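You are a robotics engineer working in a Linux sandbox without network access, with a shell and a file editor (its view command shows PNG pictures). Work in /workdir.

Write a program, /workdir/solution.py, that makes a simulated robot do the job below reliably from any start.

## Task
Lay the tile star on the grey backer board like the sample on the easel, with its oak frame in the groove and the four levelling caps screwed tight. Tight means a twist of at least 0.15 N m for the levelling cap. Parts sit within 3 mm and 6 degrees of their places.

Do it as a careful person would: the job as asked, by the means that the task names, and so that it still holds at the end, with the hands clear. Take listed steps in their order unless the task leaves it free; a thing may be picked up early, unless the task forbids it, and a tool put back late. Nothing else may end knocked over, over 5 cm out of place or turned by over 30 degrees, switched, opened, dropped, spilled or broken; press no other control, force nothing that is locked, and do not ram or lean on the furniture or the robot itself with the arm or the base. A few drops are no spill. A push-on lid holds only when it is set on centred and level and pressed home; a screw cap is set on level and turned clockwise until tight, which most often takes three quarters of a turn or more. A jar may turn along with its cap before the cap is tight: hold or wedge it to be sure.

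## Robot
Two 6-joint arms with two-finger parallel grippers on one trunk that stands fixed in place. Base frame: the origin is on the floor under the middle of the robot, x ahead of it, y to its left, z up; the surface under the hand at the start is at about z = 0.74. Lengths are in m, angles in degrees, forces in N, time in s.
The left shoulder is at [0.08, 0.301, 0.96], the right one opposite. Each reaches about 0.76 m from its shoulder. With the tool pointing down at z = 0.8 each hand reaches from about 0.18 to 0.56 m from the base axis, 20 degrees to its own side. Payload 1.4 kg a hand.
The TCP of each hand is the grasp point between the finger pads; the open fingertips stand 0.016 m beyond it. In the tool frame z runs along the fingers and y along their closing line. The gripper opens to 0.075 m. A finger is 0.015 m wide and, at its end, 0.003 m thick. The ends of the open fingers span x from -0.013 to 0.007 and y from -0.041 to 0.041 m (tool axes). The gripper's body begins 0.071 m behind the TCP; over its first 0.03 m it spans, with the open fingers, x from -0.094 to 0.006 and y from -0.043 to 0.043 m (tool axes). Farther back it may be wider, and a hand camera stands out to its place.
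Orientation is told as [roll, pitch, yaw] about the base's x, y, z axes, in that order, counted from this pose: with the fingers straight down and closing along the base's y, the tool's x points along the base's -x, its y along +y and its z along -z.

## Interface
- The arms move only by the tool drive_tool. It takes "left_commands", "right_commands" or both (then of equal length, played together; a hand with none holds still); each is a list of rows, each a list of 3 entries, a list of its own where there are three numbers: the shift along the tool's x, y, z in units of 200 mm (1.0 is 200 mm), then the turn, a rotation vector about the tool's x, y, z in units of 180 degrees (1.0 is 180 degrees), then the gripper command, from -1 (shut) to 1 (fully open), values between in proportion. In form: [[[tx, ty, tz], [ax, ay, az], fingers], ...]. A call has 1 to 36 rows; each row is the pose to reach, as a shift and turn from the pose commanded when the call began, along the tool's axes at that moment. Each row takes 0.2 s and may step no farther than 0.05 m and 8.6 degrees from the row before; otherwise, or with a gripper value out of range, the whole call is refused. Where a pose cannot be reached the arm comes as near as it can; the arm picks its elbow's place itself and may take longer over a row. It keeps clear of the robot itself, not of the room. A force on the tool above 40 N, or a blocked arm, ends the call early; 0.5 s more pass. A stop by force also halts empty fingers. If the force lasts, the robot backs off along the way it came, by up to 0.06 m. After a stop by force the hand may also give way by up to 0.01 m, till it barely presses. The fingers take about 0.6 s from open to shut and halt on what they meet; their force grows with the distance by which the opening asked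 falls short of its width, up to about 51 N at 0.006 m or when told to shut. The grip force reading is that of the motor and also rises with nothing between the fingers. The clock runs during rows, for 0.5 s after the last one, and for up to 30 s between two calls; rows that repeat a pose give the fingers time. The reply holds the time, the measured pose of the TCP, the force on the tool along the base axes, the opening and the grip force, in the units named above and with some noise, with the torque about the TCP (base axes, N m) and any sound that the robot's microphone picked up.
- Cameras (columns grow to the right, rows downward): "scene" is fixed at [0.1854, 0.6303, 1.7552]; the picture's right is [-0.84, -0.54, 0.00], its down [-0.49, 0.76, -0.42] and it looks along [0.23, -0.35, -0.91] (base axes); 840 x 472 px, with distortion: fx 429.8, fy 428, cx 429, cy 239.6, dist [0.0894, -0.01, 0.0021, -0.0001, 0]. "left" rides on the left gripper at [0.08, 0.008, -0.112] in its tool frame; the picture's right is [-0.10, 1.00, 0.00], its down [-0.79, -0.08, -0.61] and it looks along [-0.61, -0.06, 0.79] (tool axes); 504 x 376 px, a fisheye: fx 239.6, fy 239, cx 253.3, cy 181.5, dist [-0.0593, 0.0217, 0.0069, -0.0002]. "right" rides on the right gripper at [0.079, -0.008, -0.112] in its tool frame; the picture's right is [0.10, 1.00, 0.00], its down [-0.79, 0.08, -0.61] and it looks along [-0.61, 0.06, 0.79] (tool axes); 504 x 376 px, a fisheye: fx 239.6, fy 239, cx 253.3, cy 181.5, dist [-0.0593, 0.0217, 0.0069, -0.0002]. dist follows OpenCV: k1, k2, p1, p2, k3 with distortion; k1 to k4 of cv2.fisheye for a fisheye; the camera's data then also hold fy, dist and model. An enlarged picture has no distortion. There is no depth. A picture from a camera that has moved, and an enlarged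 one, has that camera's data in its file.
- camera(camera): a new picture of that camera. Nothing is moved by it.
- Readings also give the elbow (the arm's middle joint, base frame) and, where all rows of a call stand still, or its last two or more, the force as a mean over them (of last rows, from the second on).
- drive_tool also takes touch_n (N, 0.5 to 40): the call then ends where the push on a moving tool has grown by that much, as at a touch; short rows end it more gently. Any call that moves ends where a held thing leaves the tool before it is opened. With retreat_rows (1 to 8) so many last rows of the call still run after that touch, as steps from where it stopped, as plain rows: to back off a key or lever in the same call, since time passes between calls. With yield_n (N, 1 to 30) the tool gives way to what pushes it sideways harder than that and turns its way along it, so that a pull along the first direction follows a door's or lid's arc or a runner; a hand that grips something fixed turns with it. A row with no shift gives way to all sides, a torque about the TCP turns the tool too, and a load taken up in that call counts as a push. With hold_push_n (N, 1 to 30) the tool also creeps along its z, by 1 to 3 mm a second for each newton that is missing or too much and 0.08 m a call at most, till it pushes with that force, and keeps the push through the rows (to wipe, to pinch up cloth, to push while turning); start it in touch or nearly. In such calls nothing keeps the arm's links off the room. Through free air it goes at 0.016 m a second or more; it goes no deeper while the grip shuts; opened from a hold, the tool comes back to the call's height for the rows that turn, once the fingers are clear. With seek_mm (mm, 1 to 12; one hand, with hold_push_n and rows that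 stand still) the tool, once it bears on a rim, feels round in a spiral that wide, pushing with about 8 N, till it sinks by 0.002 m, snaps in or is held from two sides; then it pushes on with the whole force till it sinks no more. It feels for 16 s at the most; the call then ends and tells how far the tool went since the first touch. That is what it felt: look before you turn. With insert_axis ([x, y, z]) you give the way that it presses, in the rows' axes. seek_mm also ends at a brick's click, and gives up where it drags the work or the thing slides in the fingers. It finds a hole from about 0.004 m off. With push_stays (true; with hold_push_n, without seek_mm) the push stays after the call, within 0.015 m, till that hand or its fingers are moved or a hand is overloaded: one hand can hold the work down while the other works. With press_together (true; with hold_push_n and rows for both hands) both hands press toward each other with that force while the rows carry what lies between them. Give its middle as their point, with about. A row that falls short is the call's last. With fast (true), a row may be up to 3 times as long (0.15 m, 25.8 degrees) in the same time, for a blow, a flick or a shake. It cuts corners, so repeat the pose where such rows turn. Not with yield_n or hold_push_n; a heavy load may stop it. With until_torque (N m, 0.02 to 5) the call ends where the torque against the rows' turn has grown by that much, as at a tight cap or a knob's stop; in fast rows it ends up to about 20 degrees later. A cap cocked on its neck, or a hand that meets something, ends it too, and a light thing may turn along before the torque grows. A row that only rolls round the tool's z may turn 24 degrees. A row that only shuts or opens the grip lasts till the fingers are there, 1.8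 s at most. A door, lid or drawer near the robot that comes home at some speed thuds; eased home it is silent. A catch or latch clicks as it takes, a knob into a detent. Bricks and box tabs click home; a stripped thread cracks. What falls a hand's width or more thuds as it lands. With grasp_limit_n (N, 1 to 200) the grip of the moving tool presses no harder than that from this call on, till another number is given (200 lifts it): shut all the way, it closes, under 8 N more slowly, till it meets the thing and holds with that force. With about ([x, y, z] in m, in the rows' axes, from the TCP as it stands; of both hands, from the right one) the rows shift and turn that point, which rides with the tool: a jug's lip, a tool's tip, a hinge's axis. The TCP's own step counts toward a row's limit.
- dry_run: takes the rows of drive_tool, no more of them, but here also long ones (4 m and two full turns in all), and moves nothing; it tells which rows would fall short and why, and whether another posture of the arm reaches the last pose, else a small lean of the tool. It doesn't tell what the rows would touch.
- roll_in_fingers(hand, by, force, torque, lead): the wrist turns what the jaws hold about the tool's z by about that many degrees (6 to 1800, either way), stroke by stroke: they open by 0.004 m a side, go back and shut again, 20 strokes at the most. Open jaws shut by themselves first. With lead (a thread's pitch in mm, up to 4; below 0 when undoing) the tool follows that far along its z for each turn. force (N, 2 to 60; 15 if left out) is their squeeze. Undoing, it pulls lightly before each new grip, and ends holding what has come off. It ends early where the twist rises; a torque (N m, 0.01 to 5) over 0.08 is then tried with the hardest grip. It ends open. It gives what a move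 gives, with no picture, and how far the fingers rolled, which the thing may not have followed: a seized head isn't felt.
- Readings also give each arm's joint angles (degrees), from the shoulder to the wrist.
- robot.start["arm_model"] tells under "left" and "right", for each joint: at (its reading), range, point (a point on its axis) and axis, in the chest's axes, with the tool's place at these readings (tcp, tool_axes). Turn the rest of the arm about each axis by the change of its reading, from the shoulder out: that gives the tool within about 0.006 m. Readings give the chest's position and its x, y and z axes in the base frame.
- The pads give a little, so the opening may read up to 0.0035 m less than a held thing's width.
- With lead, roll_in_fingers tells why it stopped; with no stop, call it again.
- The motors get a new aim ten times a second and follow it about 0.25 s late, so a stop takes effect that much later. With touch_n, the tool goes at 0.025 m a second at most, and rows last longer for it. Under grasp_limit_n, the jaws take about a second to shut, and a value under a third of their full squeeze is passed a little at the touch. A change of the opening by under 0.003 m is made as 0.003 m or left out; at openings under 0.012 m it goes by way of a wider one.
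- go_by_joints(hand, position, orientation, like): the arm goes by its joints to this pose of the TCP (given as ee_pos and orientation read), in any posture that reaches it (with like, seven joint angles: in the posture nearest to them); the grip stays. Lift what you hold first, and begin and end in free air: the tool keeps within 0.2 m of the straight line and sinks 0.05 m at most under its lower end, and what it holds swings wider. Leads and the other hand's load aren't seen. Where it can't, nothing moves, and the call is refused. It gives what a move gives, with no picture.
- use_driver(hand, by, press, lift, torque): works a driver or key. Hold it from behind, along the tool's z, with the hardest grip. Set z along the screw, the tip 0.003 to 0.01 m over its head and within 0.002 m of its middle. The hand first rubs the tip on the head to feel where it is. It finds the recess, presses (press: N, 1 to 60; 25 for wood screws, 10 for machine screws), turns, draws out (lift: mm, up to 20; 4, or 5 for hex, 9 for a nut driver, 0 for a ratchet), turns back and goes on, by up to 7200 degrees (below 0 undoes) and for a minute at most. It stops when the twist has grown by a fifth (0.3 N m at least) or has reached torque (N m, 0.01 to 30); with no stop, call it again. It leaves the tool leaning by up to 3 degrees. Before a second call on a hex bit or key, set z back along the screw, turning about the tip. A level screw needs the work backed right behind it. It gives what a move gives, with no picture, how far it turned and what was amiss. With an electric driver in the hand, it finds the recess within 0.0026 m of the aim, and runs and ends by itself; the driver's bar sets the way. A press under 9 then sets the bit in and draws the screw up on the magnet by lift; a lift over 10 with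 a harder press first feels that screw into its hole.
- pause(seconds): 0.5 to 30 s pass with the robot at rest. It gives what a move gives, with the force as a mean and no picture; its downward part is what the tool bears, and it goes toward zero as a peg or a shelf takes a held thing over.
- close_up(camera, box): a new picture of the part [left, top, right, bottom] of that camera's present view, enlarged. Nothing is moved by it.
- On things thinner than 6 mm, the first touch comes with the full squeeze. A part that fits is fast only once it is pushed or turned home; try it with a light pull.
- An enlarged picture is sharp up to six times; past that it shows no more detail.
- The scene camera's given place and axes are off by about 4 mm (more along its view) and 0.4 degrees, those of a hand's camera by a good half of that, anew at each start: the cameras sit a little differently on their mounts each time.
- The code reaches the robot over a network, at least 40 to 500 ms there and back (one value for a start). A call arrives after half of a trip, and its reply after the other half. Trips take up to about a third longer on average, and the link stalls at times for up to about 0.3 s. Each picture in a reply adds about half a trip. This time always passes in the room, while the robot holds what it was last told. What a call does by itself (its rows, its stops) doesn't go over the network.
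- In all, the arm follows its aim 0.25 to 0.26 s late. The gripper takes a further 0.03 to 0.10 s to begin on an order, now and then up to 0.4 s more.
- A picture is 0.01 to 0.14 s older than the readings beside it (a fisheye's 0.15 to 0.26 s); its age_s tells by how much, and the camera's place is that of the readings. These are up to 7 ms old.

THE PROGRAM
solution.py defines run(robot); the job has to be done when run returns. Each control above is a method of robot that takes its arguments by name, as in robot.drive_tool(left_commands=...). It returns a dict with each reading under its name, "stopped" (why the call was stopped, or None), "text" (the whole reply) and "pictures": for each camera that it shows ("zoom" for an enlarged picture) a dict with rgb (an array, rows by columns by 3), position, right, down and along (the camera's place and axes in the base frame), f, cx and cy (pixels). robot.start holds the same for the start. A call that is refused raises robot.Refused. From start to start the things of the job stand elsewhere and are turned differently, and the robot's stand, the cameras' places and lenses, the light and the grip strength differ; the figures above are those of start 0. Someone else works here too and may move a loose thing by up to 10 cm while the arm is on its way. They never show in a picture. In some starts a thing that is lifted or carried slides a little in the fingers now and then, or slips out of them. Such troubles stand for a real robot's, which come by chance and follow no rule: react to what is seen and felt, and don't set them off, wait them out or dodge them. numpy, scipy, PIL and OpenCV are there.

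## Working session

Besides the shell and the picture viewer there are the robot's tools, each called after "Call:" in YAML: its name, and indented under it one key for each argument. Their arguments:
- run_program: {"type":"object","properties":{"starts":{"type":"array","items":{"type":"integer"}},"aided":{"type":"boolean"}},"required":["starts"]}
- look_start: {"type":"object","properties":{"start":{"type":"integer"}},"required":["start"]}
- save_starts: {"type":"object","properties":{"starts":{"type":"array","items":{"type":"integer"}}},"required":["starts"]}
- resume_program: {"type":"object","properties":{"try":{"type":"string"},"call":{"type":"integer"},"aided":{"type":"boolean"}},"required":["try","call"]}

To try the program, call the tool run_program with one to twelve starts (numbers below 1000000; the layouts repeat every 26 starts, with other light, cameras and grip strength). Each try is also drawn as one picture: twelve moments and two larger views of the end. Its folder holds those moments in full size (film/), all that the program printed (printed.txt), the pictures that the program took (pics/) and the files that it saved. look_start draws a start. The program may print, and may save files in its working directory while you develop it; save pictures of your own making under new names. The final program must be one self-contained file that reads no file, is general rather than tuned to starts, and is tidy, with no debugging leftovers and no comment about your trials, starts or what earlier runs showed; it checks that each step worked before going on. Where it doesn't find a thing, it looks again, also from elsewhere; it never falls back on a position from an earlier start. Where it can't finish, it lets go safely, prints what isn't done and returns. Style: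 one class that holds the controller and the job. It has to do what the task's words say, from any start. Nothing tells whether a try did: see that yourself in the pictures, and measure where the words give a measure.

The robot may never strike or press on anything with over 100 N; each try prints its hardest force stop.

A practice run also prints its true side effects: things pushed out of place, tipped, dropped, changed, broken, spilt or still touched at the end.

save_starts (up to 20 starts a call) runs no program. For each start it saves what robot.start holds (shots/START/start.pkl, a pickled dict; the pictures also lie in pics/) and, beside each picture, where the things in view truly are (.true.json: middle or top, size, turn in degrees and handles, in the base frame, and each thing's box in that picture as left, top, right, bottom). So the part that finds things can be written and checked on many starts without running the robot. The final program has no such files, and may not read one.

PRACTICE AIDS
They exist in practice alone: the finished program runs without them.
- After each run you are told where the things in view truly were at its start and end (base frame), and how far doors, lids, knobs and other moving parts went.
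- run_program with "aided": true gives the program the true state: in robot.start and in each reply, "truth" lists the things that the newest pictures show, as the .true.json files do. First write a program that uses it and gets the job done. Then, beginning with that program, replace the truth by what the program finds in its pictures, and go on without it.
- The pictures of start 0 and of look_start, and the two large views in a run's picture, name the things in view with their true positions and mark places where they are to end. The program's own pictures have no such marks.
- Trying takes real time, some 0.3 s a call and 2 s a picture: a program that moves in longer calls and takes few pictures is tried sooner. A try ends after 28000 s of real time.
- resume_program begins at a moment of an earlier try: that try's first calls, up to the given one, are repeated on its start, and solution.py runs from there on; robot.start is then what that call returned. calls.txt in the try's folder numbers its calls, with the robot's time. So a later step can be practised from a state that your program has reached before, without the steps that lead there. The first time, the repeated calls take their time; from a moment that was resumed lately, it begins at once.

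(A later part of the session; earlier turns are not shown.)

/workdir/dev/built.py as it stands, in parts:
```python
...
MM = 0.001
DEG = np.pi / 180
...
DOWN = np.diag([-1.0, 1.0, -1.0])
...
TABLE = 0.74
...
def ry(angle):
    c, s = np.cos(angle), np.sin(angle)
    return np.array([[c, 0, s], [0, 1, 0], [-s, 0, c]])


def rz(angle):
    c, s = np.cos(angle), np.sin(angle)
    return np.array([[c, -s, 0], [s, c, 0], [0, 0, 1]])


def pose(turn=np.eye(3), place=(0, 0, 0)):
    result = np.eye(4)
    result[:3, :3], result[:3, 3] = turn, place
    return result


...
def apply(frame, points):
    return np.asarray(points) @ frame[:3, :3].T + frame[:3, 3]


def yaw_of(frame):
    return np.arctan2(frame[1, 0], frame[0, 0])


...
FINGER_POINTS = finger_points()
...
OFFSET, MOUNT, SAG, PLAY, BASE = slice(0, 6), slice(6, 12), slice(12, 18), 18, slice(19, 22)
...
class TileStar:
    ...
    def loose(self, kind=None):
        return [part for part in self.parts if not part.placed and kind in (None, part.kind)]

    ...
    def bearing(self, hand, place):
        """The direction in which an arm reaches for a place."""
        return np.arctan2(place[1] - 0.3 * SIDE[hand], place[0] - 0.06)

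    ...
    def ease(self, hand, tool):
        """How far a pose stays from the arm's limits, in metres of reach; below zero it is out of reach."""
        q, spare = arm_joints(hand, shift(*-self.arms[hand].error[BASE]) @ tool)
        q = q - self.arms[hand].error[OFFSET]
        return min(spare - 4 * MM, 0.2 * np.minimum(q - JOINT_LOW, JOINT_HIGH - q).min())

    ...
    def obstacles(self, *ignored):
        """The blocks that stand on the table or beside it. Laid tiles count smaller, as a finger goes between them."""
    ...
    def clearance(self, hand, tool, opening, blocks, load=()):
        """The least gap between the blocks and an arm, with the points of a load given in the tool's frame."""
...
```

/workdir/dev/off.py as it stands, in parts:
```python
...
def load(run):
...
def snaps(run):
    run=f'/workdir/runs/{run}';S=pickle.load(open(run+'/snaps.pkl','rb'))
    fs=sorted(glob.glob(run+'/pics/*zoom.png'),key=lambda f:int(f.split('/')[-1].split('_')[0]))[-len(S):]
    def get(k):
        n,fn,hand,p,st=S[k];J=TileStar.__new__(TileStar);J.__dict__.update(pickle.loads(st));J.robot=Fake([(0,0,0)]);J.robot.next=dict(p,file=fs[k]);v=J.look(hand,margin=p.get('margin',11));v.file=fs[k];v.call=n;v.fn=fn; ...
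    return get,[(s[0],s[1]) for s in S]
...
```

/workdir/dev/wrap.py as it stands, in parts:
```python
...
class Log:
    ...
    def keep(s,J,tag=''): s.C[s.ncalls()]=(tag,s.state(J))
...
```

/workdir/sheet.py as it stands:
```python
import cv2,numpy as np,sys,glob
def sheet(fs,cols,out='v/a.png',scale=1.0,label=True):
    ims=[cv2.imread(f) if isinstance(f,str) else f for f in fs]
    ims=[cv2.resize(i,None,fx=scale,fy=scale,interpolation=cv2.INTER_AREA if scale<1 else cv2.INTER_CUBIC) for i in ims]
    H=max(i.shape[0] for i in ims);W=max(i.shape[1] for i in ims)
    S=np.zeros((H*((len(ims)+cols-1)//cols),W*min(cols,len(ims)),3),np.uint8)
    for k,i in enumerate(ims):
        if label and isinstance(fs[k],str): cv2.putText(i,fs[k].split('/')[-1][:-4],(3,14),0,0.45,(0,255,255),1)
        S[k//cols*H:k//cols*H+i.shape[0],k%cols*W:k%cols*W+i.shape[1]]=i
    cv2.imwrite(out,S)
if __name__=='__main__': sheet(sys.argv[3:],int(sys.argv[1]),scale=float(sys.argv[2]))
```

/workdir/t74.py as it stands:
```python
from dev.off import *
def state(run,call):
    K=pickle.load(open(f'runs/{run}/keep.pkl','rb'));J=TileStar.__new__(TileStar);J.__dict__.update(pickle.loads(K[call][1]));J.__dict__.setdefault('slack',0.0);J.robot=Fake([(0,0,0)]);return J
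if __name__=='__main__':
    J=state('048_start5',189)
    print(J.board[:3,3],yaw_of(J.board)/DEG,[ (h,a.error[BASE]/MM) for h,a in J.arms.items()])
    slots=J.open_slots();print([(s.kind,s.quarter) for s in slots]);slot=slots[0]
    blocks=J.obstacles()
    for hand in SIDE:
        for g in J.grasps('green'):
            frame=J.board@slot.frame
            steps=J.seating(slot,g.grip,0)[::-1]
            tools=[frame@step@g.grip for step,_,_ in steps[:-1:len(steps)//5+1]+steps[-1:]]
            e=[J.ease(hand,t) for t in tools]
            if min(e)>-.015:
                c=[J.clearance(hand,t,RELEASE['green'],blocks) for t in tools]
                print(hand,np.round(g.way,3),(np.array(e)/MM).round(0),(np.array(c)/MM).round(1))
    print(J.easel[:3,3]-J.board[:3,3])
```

```bash
cd /workdir && sed -n 1,330p src/c_see.py
```

```text
    # ---- Readings and calibration ----

    @staticmethod
    def tool_reading(reply, hand):
        turn = Rotation.from_euler("xyz", reply[hand + "_orientation"], degrees=True).as_matrix()
        return pose(turn @ DOWN, reply[hand + "_ee_pos"])

    @staticmethod
    def camera_reading(picture):
        axes = np.array([picture["right"], picture["down"], picture["along"]]).T
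        return pose(Rotation.from_matrix(axes).as_matrix(), picture["position"])

    def joint_errors(self, hand, q, play):
        """How far the joints truly lie from their readings q."""
        error = self.arms[hand].error
        result = error[OFFSET] + error[SAG] * gravity_torques(*arm_chain(hand, q))
        result[0] -= error[PLAY] * play
        return result

    def true_chain(self, hand, q, play):
        points, axes, tool = arm_chain(hand, q + self.joint_errors(hand, q, play))
        base = self.arms[hand].error[BASE]
        return points + base, axes, shift(*base) @ tool

    def true_tool(self, hand):
        arm = self.arms[hand]
        return self.true_chain(hand, arm.q, arm.play)[2]

    def true_mount(self, hand):
        arm = self.arms[hand]
        return from_twist(arm.error[MOUNT]) @ arm.mount

    def camera_of(self, view):
        return view.correction @ self.true_chain(view.hand, view.q, view.play)[2] @ self.true_mount(view.hand)

    def add_sighting(self, view, found, part=None):
        """Keep a fit of the board, or of a part on the table, for calibration."""
        information = found.information + np.diag(np.r_[[3.0] * 3, [0.05] * 3] ** -2)
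        noise = np.linalg.inv(information) + np.diag(np.r_[[0.08 * DEG] * 3, [0.4 * MM] * 3] ** 2)
        self.sightings.append(SimpleNamespace(
            hand=view.hand, q=view.q, play=view.play, part=part, seen=inverse(self.camera_of(view)) @ found.pose,
            whiten=np.linalg.cholesky(np.linalg.inv(noise * (4 if part else 1))).T,
            load=gravity_torques(*arm_chain(view.hand, view.q)), quality=found.score**4 * found.share))

    def calibrate(self, rounds=3):
        """Fit both arms' errors, the board's pose and the parts' places to all sightings."""
        arms = list(self.arms.values())
        count = len(ERROR_USUAL)
        first = 2 * count
        for _ in range(rounds):
            firmness = np.r_[np.concatenate([arm.spread for arm in arms]),
                             np.tile([0.05, 0.05, 0.03], 1 + len(self.parts))] ** -2
            normal, pull = np.diag(firmness), np.zeros(len(firmness))
            pull[:first] = np.concatenate([arm.error - arm.usual for arm in arms])
            pull *= firmness
            for sighting in self.sightings:
                points, axes, tool = self.true_chain(sighting.hand, sighting.q, sighting.play)
                seen = tool @ self.true_mount(sighting.hand) @ sighting.seen
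                axes, points = np.r_[axes, tool[:3, :3].T], np.r_[points, [tool[:3, 3]] * 3]
                turns = np.c_[axes, np.cross(axes, seen[:3, 3] - points)]
                slides = np.c_[np.zeros((3, 3)), tool[:3, :3].T]
                effect = np.r_[turns, slides, turns[:6] * sighting.load[:, None], -sighting.play * turns[:1],
                               np.eye(6)[3:], -np.eye(6)[[3, 4, 2]]]
                effect = sighting.whiten @ np.c_[effect[:, :3] @ seen[:3, :3], effect[:, 3:] @ seen[:3, :3]].T
                due = sighting.part.pose if sighting.part else self.board
                miss = sighting.whiten @ to_twist(inverse(due) @ seen)
                sighting.miss = np.sqrt(np.mean(miss**2))
                weight = 1 / (1 + (sighting.miss / 2) ** 2)
                number = sighting.part.number + 1 if sighting.part else 0
                unknowns = np.r_[count * list(SIDE).index(sighting.hand) + np.arange(count),
                                 first + 3 * number + np.arange(3)]
                normal[np.ix_(unknowns, unknowns)] += weight * effect.T @ effect
                pull[unknowns] += weight * effect.T @ miss
            step = -np.linalg.solve(normal, pull)
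            for k, arm in enumerate(arms):
                arm.error += step[k * count:(k + 1) * count]
            moves = step[first:].reshape(-1, 3)
            self.board = flat(self.board[:2, 3] + moves[0, :2], TABLE + BED_HEIGHT, yaw_of(self.board) + moves[0, 2])
            for part, move in zip(self.parts, moves[1:]):
                part.pose = flat(part.pose[:2, 3] + move[:2], TABLE, yaw_of(part.pose) + move[2])

    # ---- Pictures ----

    def look(self, hand, box=WIDE_VIEW, margin=11):
        """Take an undistorted picture with a hand's camera, and mask the gripper in it."""
        picture = self.robot.close_up(camera=hand, box=box)["pictures"]["zoom"]
        arm = self.arms[hand]
        self.note_joints(hand, arm_joints(hand, self.camera_reading(picture) @ inverse(arm.mount))[0])
        rgb = cv2.GaussianBlur(picture["rgb"].astype(np.float32), (0, 0), 0.7)
        view = SimpleNamespace(hand=hand, rgb=rgb * (100 / max(np.median(rgb[:len(rgb) * 2 // 3]), 30)),
                               f=picture["f"], centre=np.array([picture["cx"], picture["cy"]]),
                               q=arm.q, play=arm.play, correction=np.eye(4), free=np.ones(rgb.shape[:2], np.uint8))
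        body = np.array(list(product((-0.094, 0.008), (-0.046, 0.046), (-0.06, -0.08))))
        for hull in [*finger_hulls(arm.opening), body]:
            corners = self.project(view, apply(inverse(self.true_mount(hand)), hull))
            cv2.fillConvexPoly(view.free, cv2.convexHull(np.clip(corners, -9000, 9000).astype(np.int32)), 0)
        view.free = cv2.erode(view.free, np.ones((margin, margin), np.uint8), borderValue=0)
        return view

    def note_joints(self, hand, q):
        """Take in new joint readings, and follow the play in the base joint."""
        arm = self.arms[hand]
        arm.play = float(np.clip(arm.play + (q[0] - arm.q[0]) / max(arm.error[PLAY], 0.02 * DEG), -1, 1))
        arm.q = q

    @staticmethod
    def project(view, points):
        """Pixels of points given in the camera's frame."""
        return points[..., :2] / np.maximum(points[..., 2:], 0.004) * view.f + view.centre

    def in_sight(self, view, points, blocks=()):
        """Which points of the room show in a view."""
        camera = self.camera_of(view)
        local = apply(inverse(camera), points)
        column, row = np.clip(self.project(view, local), 0, np.array(view.free.shape[::-1]) - 1).astype(int).T
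        return (view.free[row, column] > 0) & (local[:, 2] > 0.03) & ~hidden(points, camera[:3, 3], blocks)

    def fit(self, view, edges, guess, spread, blocks=(), reach=4 * MM, others=()):
        """Lay a thing's edges on those of a picture, and of any others, starting from a guess of its pose.

        The spread says how far each turn and shift may be off, and reach how far to seek each edge.
        The score is near 1 where all edges in sight were found, and the share tells how many are in sight.
        """
        sights, count = [], 0
        for each in (view, *others):
            eye = apply(inverse(guess), self.camera_of(each)[:3, 3]) - edges[:, 0]
            facing = np.einsum("nfk,nk->nf", edges[:, 2:], unit(eye)).max(1) > 0.1
            shown = facing & self.in_sight(each, apply(guess, edges[:, 0]), blocks)
            count += facing.sum()
            if shown.sum() >= 10:
                sights.append((each, edges[shown]))
                scale = each.f / np.median(np.linalg.norm(eye[shown], axis=1))
        result = SimpleNamespace(pose=guess, score=0.0, share=sum(len(shown) for _, shown in sights) / max(count, 1),
                                 information=np.zeros((6, 6)))
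        if not sights:
            return result
        firmness = np.diag(np.asarray(spread, float) ** -2)
        twist = np.zeros(6)
        width = max(reach * scale / 2, 1.0)
        for width in (width, max(width / 2, 1.0), max(width / 5, 0.8)):
            readings = [self.edge_offsets(*sight, guess @ from_twist(twist), 2.5 * width + 1) for sight in sights]
            effect, offsets, strength = map(np.concatenate, zip(*readings))
            step = np.zeros(6)
            for blur in np.geomspace(width, max(width / 2.5, 0.6), 8):
                belief = strength**2 * np.exp(-0.5 * ((offsets - (effect @ step)[:, None]) / blur) ** 2)
                total = belief.sum(1) + 1e-9
                weight = total / (total + 0.08) / (0.6 + 0.5 * blur) ** 2
                information = effect.T * weight @ effect
                due = (belief * offsets).sum(1) / total
                step = np.linalg.solve(information + firmness, effect.T @ (weight * due) - firmness @ twist)
            twist = to_twist(from_twist(twist) @ from_twist(step))
        result.pose, result.information = guess @ from_twist(twist), information
        result.score = (strength * np.exp(-0.5 * (offsets - (effect @ step)[:, None]) ** 2)).max(1).mean()
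        return result

    def edge_offsets(self, view, edges, frame, reach):
        """For each edge point: how a twist of its frame moves it across its edge, and the picture's edges near it."""
        points, frame = edges[:, 0], inverse(self.camera_of(view)) @ frame
        local = apply(frame, points)
        pixels = self.project(view, local)
        along = unit(self.project(view, apply(frame, points + edges[:, 1] * MM)) - pixels)
        across = along[:, ::-1] * [1, -1]
        slope = np.c_[across, -(across * local[:, :2]).sum(1) / local[:, 2]] * view.f / local[:, 2:] @ frame[:3, :3]
        return np.c_[np.cross(points, slope), slope], *self.edge_peaks(view, pixels, along, across, reach)

    def refine(self, view, edges, guess, spread, blocks=(), reaches=(4 * MM, 1.5 * MM), others=()):
        """Fit again and again, seeking the edges ever nearer."""
        for reach in reaches:
            found = self.fit(view, edges, guess, spread, blocks, reach, others)
            guess = found.pose
        return found

    def fit_jointly(self, views, edges, guess, spread, blocks, reaches):
        """Fit a part to several views at once. For the score, each view may be a little off."""
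        found = self.refine(views[0], edges, guess, spread, blocks, reaches, views[1:])
        fits = [self.fit(view, edges, found.pose, [0.3 * DEG] * 3 + [1 * MM] * 3, blocks, 2 * MM) for view in views]
        found.score = np.average([fit.score for fit in fits], weights=[fit.share + 1e-6 for fit in fits])
        return found

    @staticmethod
    def edge_peaks(view, pixels, along, across, reach):
        """The places and strengths (0 to 1) of the picture's edges on short lines across the given pixels."""
        steps = np.arange(-np.ceil(reach) - 1, np.ceil(reach) + 1.1, 0.5)
        lines = pixels[:, None] + across[:, None] * steps[:, None]
        colours = sum(cv2.remap(view.rgb, (lines + along[:, None] * k).astype(np.float32), None, cv2.INTER_LINEAR,
                                borderMode=cv2.BORDER_REPLICATE) for k in range(-3, 4)) / 7
        change = np.linalg.norm(colours[:, 2:] - colours[:, :-2], axis=2)
        before, here, after = change[:, :-2], change[:, 1:-1], change[:, 2:]
        peak = (here > before) & (here >= after)
        offsets = steps[2:-2] + 0.25 * (after - before) / np.maximum(2 * here - before - after, 1e-6) * peak
        return offsets, peak * here**2 / (here**2 + 5.0**2)

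    def plan_view(self, view, plane, half, cell=2 * MM, blocks=()):
        """The picture as if taken square on a plane: its colours, where they hold, and each cell's place."""
        steps, camera = np.arange(-half, half, cell), self.camera_of(view)
        places = apply(plane, np.dstack([*np.meshgrid(steps, steps), np.zeros((len(steps),) * 2)]))
        local = apply(inverse(camera), places)
        pixels = self.project(view, local).astype(np.float32)
        valid = (cv2.remap(view.free, pixels, None, cv2.INTER_NEAREST) > 0) & (local[..., 2] > 0.03)
        valid &= np.linalg.norm(local, axis=2) < 0.6
        valid[valid] = ~hidden(places[valid], camera[:3, 3], blocks)
        return SimpleNamespace(rgb=cv2.remap(view.rgb, pixels, None, cv2.INTER_LINEAR), valid=valid,
                               places=places, cell=cell, axes=plane[:3, :3])

    def table_view(self, view, height, blocks):
        """A plan view of all that a camera shows at a height above the table."""
        ahead = apply(self.true_chain(view.hand, view.q, view.play)[2], [0, 0, 0.24])
        return self.plan_view(view, flat(ahead, TABLE + height, 0.0), 0.32, blocks=blocks)

    @staticmethod
    def peaks(scores, apart, floor, count):
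        """The cells of the highest peaks of a map."""
        size = 2 * int(apart) + 1
        tops = cv2.dilate(scores.astype(np.float32), np.ones((size, size), np.uint8))
        rows, columns = np.nonzero((scores.astype(np.float32) >= tops) & (scores > floor))
        cells = []
        for k in np.argsort(-scores[rows, columns]):
            if len(cells) < count and all(np.hypot(rows[k] - r, columns[k] - c) > apart for r, c in cells):
                cells.append((rows[k], columns[k]))
        return cells

    def match(self, plan, valid, layers, probes, floor, count):
        """The best poses on a plan. For each yaw, probes lists (layer, point): where each layer should be high."""
        margin = int(max(np.abs(point).max() for _, points in probes for _, point in points) / plan.cell) + 2
        layers = [np.pad((layer * valid).astype(np.float32), margin) for layer in layers]
        size, valid = len(valid), np.pad(valid.astype(np.float32), margin)
        scores = []
        for _, points in probes:
            total, seen = np.zeros((2, size, size), np.float32)
            for layer, point in points:
                column, row = np.round(point[:2] / plan.cell).astype(int) + margin
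                total += layers[layer][row:row + size, column:column + size]
                seen += valid[row:row + size, column:column + size]
            scores.append(total / np.maximum(seen, 0.8 * len(points)))
        best, turn = np.max(scores, 0), np.argmax(scores, 0)
        return [pose(plan.axes @ rz(probes[turn[cell]][0]), plan.places[cell])
                for cell in self.peaks(best, 0.016 / plan.cell, floor, count)]

    def match_squares(self, plan, edges, floor, count, blur=1.0):
        """Likely poses, on the plan's level, of an outline that looks the same after a quarter turn."""
        rgb = cv2.GaussianBlur(plan.rgb, (0, 0), 0.7)
        dx, dy = (cv2.Sobel(rgb, -1, *order) / 8 for order in ((1, 0), (0, 1)))
        valid = cv2.erode(plan.valid.astype(np.uint8), np.ones((3, 3), np.uint8))
        changes = [np.linalg.norm(dx * np.sin(a) - dy * np.cos(a), axis=2) for a in np.arange(18) * 10 * DEG]
        changes = [np.maximum(changes[k] - 1.5 * changes[k - 9], 0) for k in range(18)]
        layers = [cv2.GaussianBlur(change / (change + 4) * valid, (0, 0), blur) for change in changes]
        probes = [(yaw, [(round(np.arctan2(tangent[1], tangent[0]) / (10 * DEG)) % 18, point)
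                         for point, tangent in edges[:, :2] @ rz(yaw).T]) for yaw in np.arange(-45, 45, 5) * DEG]
        return self.match(plan, valid, layers, probes, floor, count)

    def spot_board(self, view):
        """Seek the board in a view whose camera may be some degrees off. Gives the best fit."""
        ahead = apply(self.camera_of(view), [0, 0, 0.2])
        spread = [3 * DEG] * 3 + [20 * MM] * 3
        fits = [SimpleNamespace(score=0.0, share=0.0)]
        for rise in (-0.02, -0.007, 0.007, 0.02):
            plan = self.plan_view(view, flat(ahead, TABLE + BED_HEIGHT + rise, 0.0), 0.3, 3 * MM)
            for guess in self.match_squares(plan, EDGES["board"][::2], 0.05, 2, blur=1.3):
                fits.append(self.refine(view, EDGES["board"], guess, spread, reaches=(12 * MM, 5 * MM)))
        return max(fits, key=lambda found: found.score * min(found.share, 0.6))

    def fit_fingers(self, view):
        """Pin the camera's place on its mount by the fingertips in its picture."""
        arm = self.arms[view.hand]
        view.free[:] = 1
        view.free = cv2.erode(view.free, np.ones((11, 11), np.uint8), borderValue=0)
        tool = self.true_chain(view.hand, view.q, view.play)[2]
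        fits = [self.fit(view, EDGES["fingers"], tool @ shift(x), [0.05 * DEG] * 3 + [3 * MM] * 3, reach=2.5 * MM)
                for x in (0, -2 * MM, 2 * MM)]
        found = max(fits, key=lambda fit: fit.score)
        if found.score > 0.7:
            arm.error[MOUNT] = to_twist(inverse(found.pose) @ tool @ from_twist(arm.error[MOUNT]))
            arm.usual[MOUNT][3:], arm.spread[MOUNT][3:] = arm.error[MOUNT][3:], 0.3 * MM
            self.calibrate()
        return found.score > 0.7

    @staticmethod
    def redness(rgb):
        red, green, blue = np.moveaxis(rgb, -1, 0)
        return (red - 2 * green + blue) / (red + green + blue + 30)

    def spot_easel(self, view):
        """Seek the sample behind the board, by its cluster of red caps. Gives the best fit."""
        camera = self.camera_of(view)
        red = cv2.GaussianBlur(((self.redness(view.rgb) > 0.22) & (view.free > 0)).astype(np.float32), (0, 0), 20)
        fits = [SimpleNamespace(score=0.0)]
        for (row, column), behind in product(self.peaks(red, 30, 0.02, 3), np.arange(0.24, 0.42, 0.03)):
            ray = camera[:3, :3] @ np.r_[([column, row] - view.centre) / view.f, 1]
            caps = camera[:3, 3] + ray * (self.board[0, 3] + behind - camera[0, 3]) / max(ray[0], 0.1)
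            if abs(caps[2] - TABLE - SAMPLE_HEIGHT) > 0.06:
                continue
            for yaw in (-10 * DEG, 0, 10 * DEG):
                guess = pose(rz(yaw) @ ry(-SAMPLE_TILT), caps) @ shift(z=-0.025)
                fits.append(self.refine(view, EDGES["sample"], guess, [0.1, 0.05, 0.1, 0.02, 0.02, 0.02],
                                        reaches=(15 * MM, 6 * MM)))
        return max(fits, key=lambda found: found.score)

    def easel_blocks(self):
        if self.easel is None:
            return [block(self.board, (0.17, -0.17, -0.02), (0.45, 0.17, 0.3))]
        foot = pose(rz(yaw_of(self.easel)), [*self.easel[:2, 3], TABLE])
        return [block(self.easel, (-0.129, -0.131, -0.05), (0.129, 0.131, 0.023)),
                block(self.easel, (-0.05, -0.05, 0), (0.05, 0.05, 0.033)),
                block(foot, (-0.087, -0.142, 0), (0.12, 0.142, 0.03)),
                block(foot, (-0.055, -0.12, 0), (0.11, 0.12, 0.06))]

    def board_block(self):
        return block(self.board, (-0.125, -0.125, -BED_HEIGHT), (0.125, 0.125, 0))

    @staticmethod
    def read_tile(plan, guess):
        """Tell a tile's kind and turn from its pattern. Gives the kind, the pose and how clear the pattern is."""
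        x, y = np.meshgrid(*[np.arange(-24, 25, 3.0)] * 2)
        inside = {"blue": (28 - x - 2 * np.abs(y)) / 2.24, "green": (x + y) / 1.41}
        readings = []
        for (kind, depth), quarter in product(inside.items(), range(4)):
            frame = guess @ pose(rz(quarter * np.pi / 2))
            cells = (apply(frame, np.dstack([x, y, 0 * x]) * MM) - plan.places[0, 0]) @ plan.axes / plan.cell
            cells = cells.astype(np.float32)
            colours = np.log(cv2.remap(plan.rgb, cells[..., 0], cells[..., 1], cv2.INTER_LINEAR) + 8)
            valid = cv2.remap(plan.valid.astype(np.uint8), cells[..., 0], cells[..., 1], cv2.INTER_NEAREST) > 0
            tinted, white = colours[(depth > 3) & valid], colours[(depth < -3) & valid]
            if min(len(tinted), len(white)) > 20:
                red, green, blue = tinted.mean(0) - white.mean(0)
                hue = blue - green if kind == "blue" else green - blue
                clear = -red / (tinted[:, 0].std() + white[:, 0].std() + 0.03)
                readings.append((clear if hue > 0 and green > red else 0.0, kind, frame))
        return max(readings, key=lambda reading: reading[0], default=(0.0, None, None))
```

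```bash
cd /workdir && sed -n 331,670p src/c_see.py
```

```text
    def blobs(self, plan, marked, count):
        """The middles of the largest patches of marked cells."""
        density = cv2.GaussianBlur((marked & plan.valid).astype(np.float32), (0, 0), 4)
        return [plan.places[cell] for cell in self.peaks(density, 10, 0.3, count)]

    def match_tiles(self, plan, count):
        """The kinds and poses of the tiles whose tops seem to lie in a plan."""
        squares = self.match_squares(plan, outline(rectangle(28, 28, 0), 8 * MM), 0.25, count)
        readings = [self.read_tile(plan, square) for square in squares]
        return [(kind, frame @ shift(z=-SIZE[kind][2])) for clear, kind, frame in readings if clear > 1.0]

    def match_strips(self, plans, count):
        """The likely poses of bars that are oak in all the plans, on the first one's level."""
        valid = np.all([plan.valid for plan in plans], 0)
        warmth = np.array([np.log((plan.rgb[..., 0] + 4) / (plan.rgb[..., 1] + 4)) for plan in plans])
        oak = np.clip((warmth.min(0) - np.median(warmth[0][plans[0].valid]) - 0.05) / 0.08, 0, 1)
        oak *= np.min([self.redness(plan.rgb) for plan in plans], 0) < 0.15
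        oak = cv2.GaussianBlur(oak.astype(np.float32), (0, 0), 1.2)
        probes = [(yaw, [(0, rz(yaw)[:, 0] * along * MM) for along in range(-90, 91, 9)]
                   + [(1, rz(yaw) @ point * MM) for point in product((-102, 102), (-1, 1), (0,))]
                   + [(1, rz(yaw) @ point * MM) for point in product((-60, 0, 60), (-14, 14), (0,))])
                  for yaw in np.arange(0, 180, 3) * DEG]
        return self.match(plans[0], valid, [oak, 1 - oak], probes, 0.62, count)

    def spot_parts(self, view):
        """All parts that a view shows standing on the table."""
        fixed = self.easel_blocks() + [self.board_block()]
        low, middle, top = (self.table_view(view, height * MM, fixed) for height in (3, 10, 21))
        if low.valid.sum() < 200:
            return []
        red = (np.minimum(self.redness(low.rgb), self.redness(top.rgb)) > 0.15) & top.valid
        guesses = self.match_tiles(middle, 12) + [("cap", shift(*place)) for place in self.blobs(low, red, 5)]
        guesses += [("strip", guess) for guess in self.match_strips([low, top], 6)]
        guesses = [(kind, flat(guess[:2, 3], TABLE, yaw_of(guess))) for kind, guess in guesses]
        parts = []
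        for kind, guess in guesses:
            others = [part_block(*other) for other in guesses if not self.same_place(kind, guess, other[1])]
            found = self.fit(view, EDGES[kind], guess, [1 * DEG, 1 * DEG, 4 * DEG, 5 * MM, 5 * MM, 2 * MM],
                             fixed + others)
            if found.score > GOOD_FIT[kind] and found.share > 0.55:
                distance = np.linalg.norm((self.camera_of(view) - guess)[:3, 3])
                found.kind, found.quality = kind, found.score**2 * found.share / distance
                parts.append(found)
        parts.sort(key=lambda part: -part.quality)
        return [part for k, part in enumerate(parts)
                if not any(self.same_place(other.kind, other.pose, part.pose) for other in parts[:k])]

    def stray_guesses(self, view, kind):
        """Poses from which to fit a part that may lie on anything, and tilted or on its side."""
        plan, eye = self.table_view(view, 0.02, self.easel_blocks()), self.camera_of(view)[:3, 3]

        def raised(place, height):
            return eye + (place - eye) * (TABLE + height * MM - eye[2]) / (place[2] - eye[2])

        def tilts(*angles):
            return [np.eye(3)] + [rz(yaw * DEG) @ ry(angle * DEG) @ rz(-yaw * DEG)
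                                  for angle, yaw in product(angles, range(0, 360, 45))]

        if plan.valid.sum() < 200:
            return []
        if kind in TILES:
            cool = plan.rgb[..., 1:].max(2) - plan.rgb[..., 0] > 0.06 * (plan.rgb.sum(2) + 30)
            planes = [pose(turn, raised(place, height)) for place in self.blobs(plan, cool, 12)
                      for height, turn in [(10, np.eye(3)), *product([27], tilts(16, 32))]]
            return [guess for plane in planes for seen, guess in self.match_tiles(self.plan_view(view, plane, 0.07), 1)
                    if seen == kind]
        if kind == "cap":
            middles = [pose(turn, raised(place, height)) for place in self.blobs(plan, self.redness(plan.rgb) > 0.15, 6)
                       for height, turn in product((12, 26, 40), [rx(np.pi), *tilts(18, 36, 103)])]
        else:
            middles = [pose(bar[:3, :3] @ ry(pitch * DEG) @ rx(roll * DEG), raised(bar[:3, 3], height))
                       for bar in self.match_strips([plan], 8)
                       for (height, pitch), roll in product([(9, 0), *product((20, 34), (-7, 0, 7))], (0, 90))]
        return [middle @ shift(z=-SIZE[kind][2] / 2) for middle in middles]

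    def spot_stray(self, views, kind):
        """The best fit of a part that is not on the list, however it lies, or None. Standing on the table is likeliest."""
        blocks = self.obstacles()
        solids = blocks + [part_block(part.kind, part.pose) for part in self.parts]

        def possible(frame, depth):
            lowest = apply(frame, PART_POINTS[kind])[:, 2].min() - TABLE
            return -depth < lowest < 0.05 and gaps(middle_of(kind, frame)[None], solids)[0] > 8 * MM - depth

        def best(fits, depth, count):
            fits = [found for found in fits if found.share > 0.45 and possible(found.pose, depth)]
            return sorted(fits, key=lambda found: -found.score * min(found.share, 0.8) ** 0.3)[:count]

        spread = [6 * DEG] * 3 + [6 * MM] * 3
        rough = [self.fit(views[0], EDGES[kind], guess, spread, blocks, 9 * MM, views[1:])
                 for view in views for guess in self.stray_guesses(view, kind) if possible(guess, 12 * MM)]
        fits = [self.fit_jointly(views, EDGES[kind], found.pose, spread, blocks, (6 * MM, 3 * MM, 2.5 * MM))
                for found in best(rough, 9 * MM, 20)]
        for seen in (seen for view in views for seen in self.spot_parts(view) if seen.kind == kind):
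            guess = flat(seen.pose[:2, 3], TABLE, yaw_of(seen.pose))
            fits.append(self.fit_jointly(views, EDGES[kind], guess, STANDING, blocks, (4 * MM, 2.5 * MM)))
            fits[-1].score += 0.06
        return next((found for found in best(fits, 6 * MM, 1) if found.score > STRAY_FIT[kind]), None)

    @staticmethod
    def same_place(kind, frame, other):
        """Whether another pose lies within a part's footprint."""
        return np.all(np.abs((inverse(frame) @ other)[:2, 3]) < SIZE[kind][:2] / 2 + 4 * MM)

    @staticmethod
    def turned_like(kind, frame, other):
        """Of the poses in which a part looks the same, the one that is turned most like another."""
        turn = (yaw_of(other) - yaw_of(frame) + np.pi) % (2 * np.pi) - np.pi
        return {"cap": turn, "strip": np.pi * (abs(turn) > np.pi / 2)}.get(kind, 0.0)

    def loose(self, kind=None):
        return [part for part in self.parts if not part.placed and kind in (None, part.kind)]

    def enlist(self, kind, frame):
        self.parts.append(SimpleNamespace(kind=kind, pose=frame, number=len(self.parts), placed=False, cleared=0))
        return self.parts[-1]

    def list_part(self, found):
        """The entry in the list for a part that was seen on the table. It is made where the part is new."""
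        def apart(part):
            offset = (inverse(part.pose) @ found.pose)[:2, 3]
            return np.linalg.norm(offset * [0.4 if part.kind == "strip" else 1, 1])

        part = min(self.loose(found.kind), key=apart, default=None)
        if part is None or apart(part) > 0.028:
            part = self.enlist(found.kind, flat(found.pose[:2, 3], TABLE, yaw_of(found.pose)))
        return part

    def survey_view(self, view):
        """Enter what a view shows of the table into the list of parts and into the calibration."""
        board = self.fit(view, EDGES["board"], self.board, [1 * DEG] * 3 + [5 * MM] * 3, reach=6 * MM)
        if board.score > 0.75 and board.share > 0.5:
            self.add_sighting(view, board)
        for found in self.spot_parts(view):
            if np.abs((inverse(self.board) @ found.pose)[:2, 3]).max() < 0.125:
                continue
            part = self.list_part(found)
            turn = pose(rz(self.turned_like(part.kind, found.pose, part.pose)))
            spread = np.kron(np.eye(2), turn[:3, :3])
            found.pose, found.information = found.pose @ turn, spread.T @ found.information @ spread
            if part.kind == "cap":
                found.information[2], found.information[:, 2] = 0, 0
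            self.add_sighting(view, found, part)
        self.calibrate()

    def sight_blocks(self, hand, *ignored):
        """What may hide an edge from a hand's camera."""
        held = self.arms[hand].held
        blocks = self.obstacles(held and held.part, *ignored)
        return blocks + [part_block(held.part.kind, self.true_tool(hand) @ held.pose)] if held else blocks

    def seek(self, view, edges, guess, spread, blocks, enough):
        """Fit a thing, also where it stands, or the camera does, up to a centimetre from where it is thought."""
        found = self.refine(view, edges, guess, spread, blocks)
        if found.score < enough:
            fits = [self.refine(view, edges, shift(*np.array(offset) * MM) @ guess, spread, blocks)
                    for offset in product((-5, 0, 5), (-5, 0, 5), (-3, 3))]
            found = max([found, *fits], key=lambda fit: fit.score * min(fit.share / (found.share + 1e-9), 1))
        return self.refine(view, edges, found.pose, spread, blocks, (1.5 * MM,))

    def find_ends(self, views, kind, frame, blocks=()):
        """A strip's pose, shifted along it where the views clearly show its ends elsewhere. Other parts' poses stay."""
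        if "strip" not in kind:
            return frame
        edges = np.r_[EDGES[kind], EDGES[kind][np.abs(EDGES[kind][:, 1, 0]) < 0.5]]
        spread = np.r_[[0.1 * DEG] * 3, np.array([2, 0.2, 0.2]) * MM]
        fits = [self.fit(views[0], edges, frame @ shift(along * MM), spread, blocks, 2.5 * MM, views[1:])
                for along in sorted(range(-40, 41, 4), key=abs)]
        evidence = np.array([(found.score - 0.45) * found.share for found in fits])
        return fits[evidence.argmax()].pose if evidence.max() > evidence[0] + 0.05 else frame

    def refit(self, view, part):
        """Fit a part that is about where it is listed. One that stands on the table stays level."""
        level = part.pose[2, 3] == TABLE
        edges, spread = EDGES[part.kind], STANDING if level else np.maximum(STANDING, [2 * DEG] * 3 + [2 * MM] * 3)
        blocks = self.sight_blocks(view.hand, part)
        found = self.seek(view, edges, part.pose, spread, blocks, GOOD_FIT[part.kind] + 0.1)
        shifted = self.find_ends([view], part.kind, found.pose, blocks)
        if shifted is not found.pose:
            self.robot.say('ENDS', tw(inverse(found.pose) @ shifted)[0])
            found = self.refine(view, edges, shifted, spread, blocks, (1.5 * MM,))
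        if level:
            found.pose = flat(found.pose[:2, 3], found.pose[2, 3], yaw_of(found.pose))
        found.good = found.score > GOOD_FIT[part.kind]
        return found

    def pattern_differs(self, view, kind, frame):
        """Whether a view clearly shows a tile of another kind or turn than this one."""
        if kind not in TILES:
            return False
        top = frame @ shift(z=SIZE[kind][2])
        clear, seen_kind, seen = self.read_tile(self.plan_view(view, top, 0.035, 1 * MM), top)
        return clear > 1.5 and (seen_kind != kind or (inverse(top) @ seen)[0, 0] < 0.5)

    @staticmethod
    def is_stray(part):
        """Whether a part is loose, and has fallen over or does not rest on the table."""
        return not part.placed and (part.kind not in SLOT or part.pose[2, 3] != TABLE)

    def missing(self):
        """The kinds of which a part is not on the list. A stray that nothing could be done with may be a mirage."""
        parts = [part for part in self.parts if part.cleared < 4 or not self.is_stray(part)]
        return [kind for kind in SLOT if sum(part.kind.endswith(kind) for part in parts) < 4]

    def take_stock(self, views):
        """Strike from the list the loose parts that the views show to be gone, and add those that are missing."""
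        for part in self.loose():
            fits = [self.refit(view, part) for view in views
                    if np.linalg.norm((self.camera_of(view) - part.pose)[:3, 3]) < 0.4]
            there = any(found.score > GOOD_FIT[part.kind] - 0.08 and found.share > 0.4 for found in fits)
            if not there and any(found.share > 0.6 for found in fits):
                self.forget(part)
        for kind in self.missing() * 2:
            found = kind in self.missing() and self.spot_stray(views, kind)
            if found:
                self.robot.say('FOUND', round(found.score, 2), round(found.share, 2), settled(kind, found.pose)[0], tw(settled(kind, found.pose)[1]))
                homes = [slot for slot in self.slots if slot.kind == kind and not slot.part and slot.doubted < 2
                         and self.lies_in(slot, found.pose) and self.is_laid(views, slot)]
                part = self.enlist(*settled(kind, found.pose))
                if homes:
                    self.lay(part, homes[0])
        self.widen_extent()

    def widen_extent(self):
        """The tabletop is known to reach as far as things have stood on it."""
        points = [apply(inverse(self.board) @ part.pose, PART_POINTS[part.kind])[:, :2] for part in self.parts]
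        points = np.concatenate([self.extent] + [each + rim for each in points for rim in (-8 * MM, 8 * MM)])
        self.extent = np.array([points.min(0), points.max(0)])

    def forget(self, part):
        self.parts = [other for other in self.parts if other is not part]

    def fit_held(self, view):
        """Measure how the held part sits in the fingers: as it was taken, unless it has clearly slid.

        A picture says little about how deep a strip sits, so that is only tried in steps.
        """
        held = self.arms[view.hand].held
        kind, tool = held.part.kind, self.true_tool(view.hand)
        before = held.taken
        held.taken = inverse(tool) @ self.find_ends([view], kind, tool @ held.taken)
        if abs(tw(inverse(before) @ held.taken)[0]) > 0.1: self.robot.say('ENDS held', tw(inverse(before) @ held.taken)[0])
        pads = shift(*apply(inverse(held.taken), [0, 0, 0.01]))
        edges, taken = moved_edges(inverse(pads), EDGES[kind]), tool @ held.taken @ pads
        closing = np.abs(held.taken[1, :3])
        firm = np.r_[[1 * DEG] * 3, (1.5 - 0.5 * closing) * MM]
        loose = np.r_[(1 + 4 * closing) * DEG, (4 - 3 * closing) * MM]
        if kind == "cap":
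            firm[5] = 0.6 * MM
        if kind == "strip":
            firm, loose[5] = np.array([0.5 * DEG, 0.3 * DEG, 0.5 * DEG, 2 * MM, 1 * MM, 0.2 * MM]), 0.05 * MM
        found = stayed = self.fit(view, edges, taken, firm, reach=2.5 * MM)
        for drop, swing in product((0, 5 * MM), (0, 8 * DEG, -8 * DEG)):
            guess = shift(z=-drop) @ tool @ turned(ry(swing), np.array([0, 0, 0.01])) @ held.taken @ pads
            slid = self.refine(view, edges, guess, loose)
            slid.score -= 0.1 + 10 * drop
            little = np.linalg.norm(to_twist(inverse(taken) @ slid.pose)[:3]) < 13 * DEG
            if little and slid.score > found.score and slid.share > (0.92 if kind == "strip" else 0.7) * stayed.share:
                found = slid
        self.robot.say('held', round(stayed.score, 2), round(found.score, 2), tw(inverse(taken) @ found.pose))
        good = found.score > GOOD_FIT[kind] - (0.1 if found is stayed else 0.2)
        if good:
            held.pose = inverse(tool) @ found.pose @ inverse(pads)
            held.taken = held.taken if found is stayed else held.pose
        return good

    def lies_in(self, slot, frame):
        """Whether a part at this pose lies in a slot, or so nearly that the frame's strips will square it."""
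        off = inverse(self.board @ slot.frame) @ frame
        off = off @ pose(rz(self.turned_like(slot.kind, off, np.eye(4))))
        corners = FOOTPRINT[slot.kind]
        self.last = np.abs(apply(off, corners) - corners).max(0) / MM
        return np.all(np.abs(apply(off, corners) - corners - 3 * MM * OUTWARD[slot.kind]) < LEEWAY[slot.kind])

    def colour_fits(self, views, kind, frame, blocks):
        """Whether the views show the colour of a strip or cap at a pose, as far as they show that place."""
        points = apply(frame, np.linspace(SIZE[kind] * [-0.45, 0, 0.6], SIZE[kind] * [0.45, 0, 0.6], 30))
        colours = []
        for view in views:
            shown = points[self.in_sight(view, points, blocks)]
            column, row = self.project(view, apply(inverse(self.camera_of(view)), shown)).astype(int).T
            colours += list(view.rgb[row, column])
        red, green, _ = np.reshape(colours, (-1, 3)).T + 4
        return len(red) < 5 or np.median(red / green) > WARMTH[kind]

    def is_laid(self, views, slot):
        """Whether the views show a part in a slot, as far as they show that slot.

        A tile's glaze mirrors the strips beside it, so its edges there do not count.
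        It takes several views to tell that a part lies tilted, like a strip with its head on the end of the groove.
        """
        kind, edges, blocks = slot.kind, EDGES[slot.kind], self.obstacles(slot.part)
        due = self.board @ slot.frame @ shift(z=THREAD * (kind == "cap"))
        if kind in TILES:
            strips = [part_block("strip", each.part.pose) for each in self.slots if each.kind == "strip" and each.part]
            edges = edges[gaps(apply(due, edges[:, 0]), strips) > 2.5 * MM]
        spread = np.r_[0.1 * DEG, 0.1 * DEG, 2 * DEG, LEEWAY[kind] * [0.3, 0.3, 0.03]]
        guesses = {tuple(OUTWARD[kind] * way * 6 * MM) for way in product((0, 1), repeat=3)}
        level = max((self.fit_jointly(views, edges, due @ shift(*guess), spread, blocks, (4 * MM, 2 * MM)) for guess in guesses),
                    key=lambda found: found.score)
        if kind == "strip" and self.filled(kind, slot.quarter + 1) and not self.filled(kind, slot.quarter - 1):
            level.pose = self.find_ends(views, kind, level.pose, blocks)
        self.lies_in(slot, level.pose); self.notes.append(f"{kind[0]}{slot.quarter}:{level.score:.2f}/{level.share:.1f}/" + ",".join(f"{x:.0f}" for x in self.last))
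        if level.share < (0.3 if len(views) > 1 else 0.5):
            return True
        self.notes[-1] += "!"
        if level.score < LAID_FIT[kind] or not self.lies_in(slot, level.pose):
            return False
        if kind not in TILES and not self.colour_fits(views, kind, level.pose, blocks):
            return False
        if len(views) == 1:
            self.notes[-1] = self.notes[-1][:-1]
            return True
        spread = np.r_[np.array([1, 2, 3]) * DEG, np.array([4, 4, 3]) * MM]
        tilted = self.fit_jointly(views, edges, level.pose if kind in TILES else due, spread, blocks, (4 * MM, 3 * MM, 2.5 * MM))
        rise = apply(inverse(due) @ tilted.pose, FOOTPRINT[kind])[:, 2].max()
        self.notes[-1] = self.notes[-1][:-1] + f"/{tilted.score:.2f},{rise / MM:.0f}" + "!" * bool(not (tilted.score < level.score + 0.025 or rise < LEEWAY[kind][2]))
        return tilted.score < level.score + 0.025 or rise < LEEWAY[kind][2]

    def lay(self, part, slot):
        """Count a part as laid in a slot."""
        slot.part, slot.turned, part.placed, self.inspected = part, 0.0, True, False
        part.pose = self.board @ slot.frame @ shift(z=THREAD * (part.kind == "cap"))

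    def fit_board(self, view):
        """The board's pose as this view shows it. Once they are framed, the tiles count as part of it."""
        edges = [EDGES["board"]]
        if all(self.filled("strip", quarter) for quarter in range(4)):
            edges += [moved_edges(slot.frame, EDGES[slot.kind][::2])
                      for slot in self.slots if slot.part and slot.kind in TILES]
        found = self.seek(view, np.concatenate(edges), self.board, [0.25 * DEG] * 3 + [2 * MM] * 3,
                          self.sight_blocks(view.hand), 0.75)
        self.robot.say('board', round(found.score, 2), round(found.share, 2), tw(inverse(self.board) @ found.pose))
        return found.pose if found.score > 0.6 and found.share > 0.15 else self.board
```

```bash
cd /workdir && export OMP_NUM_THREADS=1 && ls runs | grep -E "start(5|31)$" && cat > t87.py <<'P'
from t74 import *
import time
for run in ('053_start31','051_start31','048_start5'):
    K=pickle.load(open(f'runs/{run}/keep.pkl','rb'));call=sorted(K)[0]
    J=state(run,call)
    p=max(J.loose('strip'),key=lambda p:p.pose[0,3]);print(run,p.pose[:2,3],yaw_of(p.pose)/DEG,[(h,(a.error[BASE]/MM).round(0),(a.error[OFFSET]/DEG).round(1)) for h,a in J.arms.items()])
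    blocks=J.obstacles(p)
    # best reach for a fingertip behind the far face near the +y end
    for along in (88,80):
      pt=max((apply(p.pose,np.array([s*along,t*7,0])*MM) for s in(1,-1) for t in (1,-1)),key=lambda v:v[0]+v[1])
      for low in (4.5,10,15,19.5):
        res=[]
        for lean,spin,yaw in product(range(45,82,3),(-115,-105,-90,-70,70,90,105,115),(-10,0,10)):
            turn=rz(J.bearing('left',pt)+yaw*DEG)@ry(-lean*DEG)@rz(spin*DEG)@DOWN
            f=FINGER_POINTS[:,:3]@turn.T;k=f[:,2].argmin()
            tool=pose(turn,np.r_[pt[:2],TABLE+low*MM]-f[k])
            e=J.ease('left',tool)
            if e>-.03 and J.clearance('left',tool,0.0,blocks)>0: res.append((round(e/MM,1),lean,spin,yaw))
        print(along,pt[:2].round(3),low,sorted(res)[::-1][:4])
P
python3 t87.py
```

```text
008_start5
048_start5
051_start31
053_start31
053_start31 [0.8224 0.2032] 87.39417885092881 [('left', array([ 2., -0.,  7.]), array([ 0.6, -1. ,  1.6, -6. , -3.8, -1.1])), ('right', array([14.,  0., -0.]), array([-0.7, -1.1,  1.4, -0.6, -0.5,  0.6]))]
88 [0.833 0.291] 4.5 [(np.float64(-22.7), 63, 70, 10), (np.float64(-22.7), 63, -70, -10), (np.float64(-22.7), 60, 90, 10), (np.float64(-22.7), 60, -90, -10)]
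88 [0.833 0.291] 10 [(np.float64(-14.6), 66, 90, 10), (np.float64(-14.6), 66, -90, -10), (np.float64(-17.2), 66, 70, 10), (np.float64(-17.2), 66, -70, -10)]
88 [0.833 0.291] 15 [(np.float64(-11.1), 69, 90, 10), (np.float64(-11.1), 69, -90, -10), (np.float64(-12.6), 69, 70, 10), (np.float64(-12.6), 69, -70, -10)]
88 [0.833 0.291] 19.5 [(np.float64(-8.5), 72, 90, 10), (np.float64(-8.5), 72, -90, -10), (np.float64(-8.8), 72, -70, -10), (np.float64(-10.1), 69, 90, 10)]
80 [0.833 0.283] 4.5 [(np.float64(-22.5), 63, 70, 10), (np.float64(-22.5), 63, -70, -10), (np.float64(-22.5), 60, 90, 10), (np.float64(-22.5), 60, -90, -10)]
80 [0.833 0.283] 10 [(np.float64(-14.4), 66, 90, 10), (np.float64(-14.4), 66, -90, -10), (np.float64(-17.0), 66, 70, 10), (np.float64(-17.0), 66, -70, -10)]
80 [0.833 0.283] 15 [(np.float64(-10.8), 69, 90, 10), (np.float64(-10.8), 69, -90, -10), (np.float64(-12.3), 69, 70, 10), (np.float64(-12.3), 69, -70, -10)]
80 [0.833 0.283] 19.5 [(np.float64(-8.2), 72, 90, 10), (np.float64(-8.2), 72, -90, -10), (np.float64(-8.6), 72, -70, -10), (np.float64(-9.8), 69, 90, 10)]
051_start31 [0.8213 0.2013] 87.16039106241217 [('left', array([2., 0., 8.]), array([ 0.6, -0.7,  1.4, -5.9, -3.8, -1.2])), ('right', array([14., -0.,  0.]), array([-0.7, -1.2,  1.4, -0.6, -0.6,  0.6]))]
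88 [0.833 0.289] 4.5 [(np.float64(-22.3), 60, 90, 10), (np.float64(-22.3), 60, -90, -10), (np.float64(-22.4), 63, 70, 10), (np.float64(-22.4), 63, -70, -10)]
88 [0.833 0.289] 10 [(np.float64(-14.2), 66, 90, 10), (np.float64(-14.3), 66, -90, -10), (np.float64(-16.8), 66, 70, 10), (np.float64(-16.8), 66, -70, -10)]
88 [0.833 0.289] 15 [(np.float64(-10.7), 69, 90, 10), (np.float64(-10.7), 69, -90, -10), (np.float64(-12.2), 69, 70, 10), (np.float64(-12.2), 69, -70, -10)]
88 [0.833 0.289] 19.5 [(np.float64(-8.1), 72, 90, 10), (np.float64(-8.1), 72, -90, -10), (np.float64(-8.5), 72, -70, -10), (np.float64(-9.7), 69, 90, 10)]
80 [0.832 0.281] 4.5 [(np.float64(-22.1), 63, 70, 10), (np.float64(-22.1), 63, -70, -10), (np.float64(-22.1), 60, 90, 10), (np.float64(-22.1), 60, -90, -10)]
80 [0.832 0.281] 10 [(np.float64(-14.0), 66, 90, 10), (np.float64(-14.0), 66, -90, -10), (np.float64(-16.6), 66, 70, 10), (np.float64(-16.6), 66, -70, -10)]
80 [0.832 0.281] 15 [(np.float64(-10.5), 69, 90, 10), (np.float64(-10.5), 69, -90, -10), (np.float64(-12.0), 69, 70, 10), (np.float64(-12.0), 69, -70, -10)]
80 [0.832 0.281] 19.5 [(np.float64(-7.9), 72, 90, 10), (np.float64(-7.9), 72, -90, -10), (np.float64(-8.2), 72, -70, -10), (np.float64(-9.5), 69, 90, 10)]
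048_start5 [0.82   0.2016] 87.2824848530904 [('left', array([2., 0., 5.]), array([ 0.5, -1.3,  1.5, -5.7, -3.7, -1.3])), ('right', array([14., -0., -1.]), array([-0.6, -1.6,  1.3, -0.7, -0.7,  0.4]))]
88 [0.831 0.289] 4.5 [(np.float64(-19.6), 63, 70, 10), (np.float64(-19.6), 63, -70, -10), (np.float64(-19.6), 60, 90, 10), (np.float64(-19.6), 60, -90, -10)]
88 [0.831 0.289] 10 [(np.float64(-11.4), 66, 90, 10), (np.float64(-11.4), 66, -90, -10), (np.float64(-14.1), 66, 70, 10), (np.float64(-14.1), 66, -70, -10)]
88 [0.831 0.289] 15 [(np.float64(-7.8), 69, 90, 10), (np.float64(-7.8), 69, -90, -10), (np.float64(-9.4), 69, 70, 10), (np.float64(-9.4), 69, -70, -10)]
88 [0.831 0.289] 19.5 [(np.float64(-5.2), 72, 90, 10), (np.float64(-5.2), 72, -90, -10), (np.float64(-5.6), 72, -70, -10), (np.float64(-6.8), 69, 90, 10)]
80 [0.831 0.281] 4.5 [(np.float64(-19.3), 60, 90, 10), (np.float64(-19.4), 63, 70, 10), (np.float64(-19.4), 63, -70, -10), (np.float64(-19.4), 60, -90, -10)]
80 [0.831 0.281] 10 [(np.float64(-11.2), 66, 90, 10), (np.float64(-11.2), 66, -90, -10), (np.float64(-13.8), 66, 70, 10), (np.float64(-13.9), 66, -70, -10)]
80 [0.831 0.281] 15 [(np.float64(-7.6), 69, 90, 10), (np.float64(-7.6), 69, -90, -10), (np.float64(-9.1), 69, 70, 10), (np.float64(-9.2), 69, -70, -10)]
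80 [0.831 0.281] 19.5 [(np.float64(-5.0), 72, 90, 10), (np.float64(-5.0), 72, -90, -10), (np.float64(-5.4), 72, -70, -10), (np.float64(-6.6), 69, 90, 10)]
```

```bash
cd /workdir && export OMP_NUM_THREADS=1 && cat sv.py && grep -n "def " dev/off.py && cat > t88.py <<'P'
from dev.off import *
for run in ('053_start31',):
  for item in snaps(run):
    print(type(item),len(item)); break
P
python3 t88.py; sed -n '/def snaps/,/^def /p' dev/off.py
```

```text
# sv.py run call... : pictures of looks at these calls, with the model overlaid
from dev.off import *
run=sys.argv[1];get,idx=snaps(run);ims=[]
for c in sys.argv[2:]:
    k=min(range(len(idx)),key=lambda k:abs(idx[k][0]-int(c)));J,v=get(k);items=[]
    h=J.arms[v.hand].held
    if h: items.append((EDGES[h.part.kind],J.true_tool(v.hand)@h.pose,''))
    if os.environ.get('M'):
        items+=[(EDGES['board'],J.board,'')]+[(EDGES[p.kind],p.pose,'') for p in J.parts if not(h and p is h.part)]
    im=draw(J,v,items,mask=False);cv2.putText(im,f'{v.call} {v.fn}',(5,25),0,.8,(0,255,0),2);ims.append(im)
grid(ims,cols=int(os.environ.get('C',3)),w=int(os.environ.get('W',400)))
6:open('/workdir/dev/built.py','w').write(_src+'\ndef tw(T): return (to_twist(T)[[3,4,5,0,1,2]]/[MM,MM,MM,DEG,DEG,DEG]).round(1)\n')
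9:def load(run):
19:    def __init__(s,L): s.start=L[0][2];s.next=None
20:    def say(s,*a): s.said=a
21:    def keep(s,*a): pass
23:    def close_up(s,**k):
25:def views(run):
33:def truth(s):
38:def draw(J,v,items,mask=True):
46:def tagged(run):
50:def recal(J,V):
61:def dataset():
67:def snaps(run):
70:    def get(k):
73:def grid(ims,cols=3,w=420,name='v/a.png'):
76:def layout(s):
82:def topview(J,title='',sc=420,extra=()):
84:    def box(b,col): F,h=b;cv2.fillConvexPoly(im,cv2.convexHull(px(apply(F,np.array(list(product((-1,1),repeat=3)))*h))),col)
def snaps(run):
    run=f'/workdir/runs/{run}';S=pickle.load(open(run+'/snaps.pkl','rb'))
    fs=sorted(glob.glob(run+'/pics/*zoom.png'),key=lambda f:int(f.split('/')[-1].split('_')[0]))[-len(S):]
    def get(k):
        n,fn,hand,p,st=S[k];J=TileStar.__new__(TileStar);J.__dict__.update(pickle.loads(st));J.robot=Fake([(0,0,0)]);J.robot.next=dict(p,file=fs[k]);v=J.look(hand,margin=p.get('margin',11));v.file=fs[k];v.call=n;v.fn=fn;return J,v
    return get,[(s[0],s[1]) for s in S]
def grid(ims,cols=3,w=420,name='v/a.png'):Traceback (most recent call last):
  File "/workdir/t88.py", line 4, in <module>
    print(type(item),len(item)); break
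                     ~~~^^^^^^
TypeError: object of type 'function' has no len()
```

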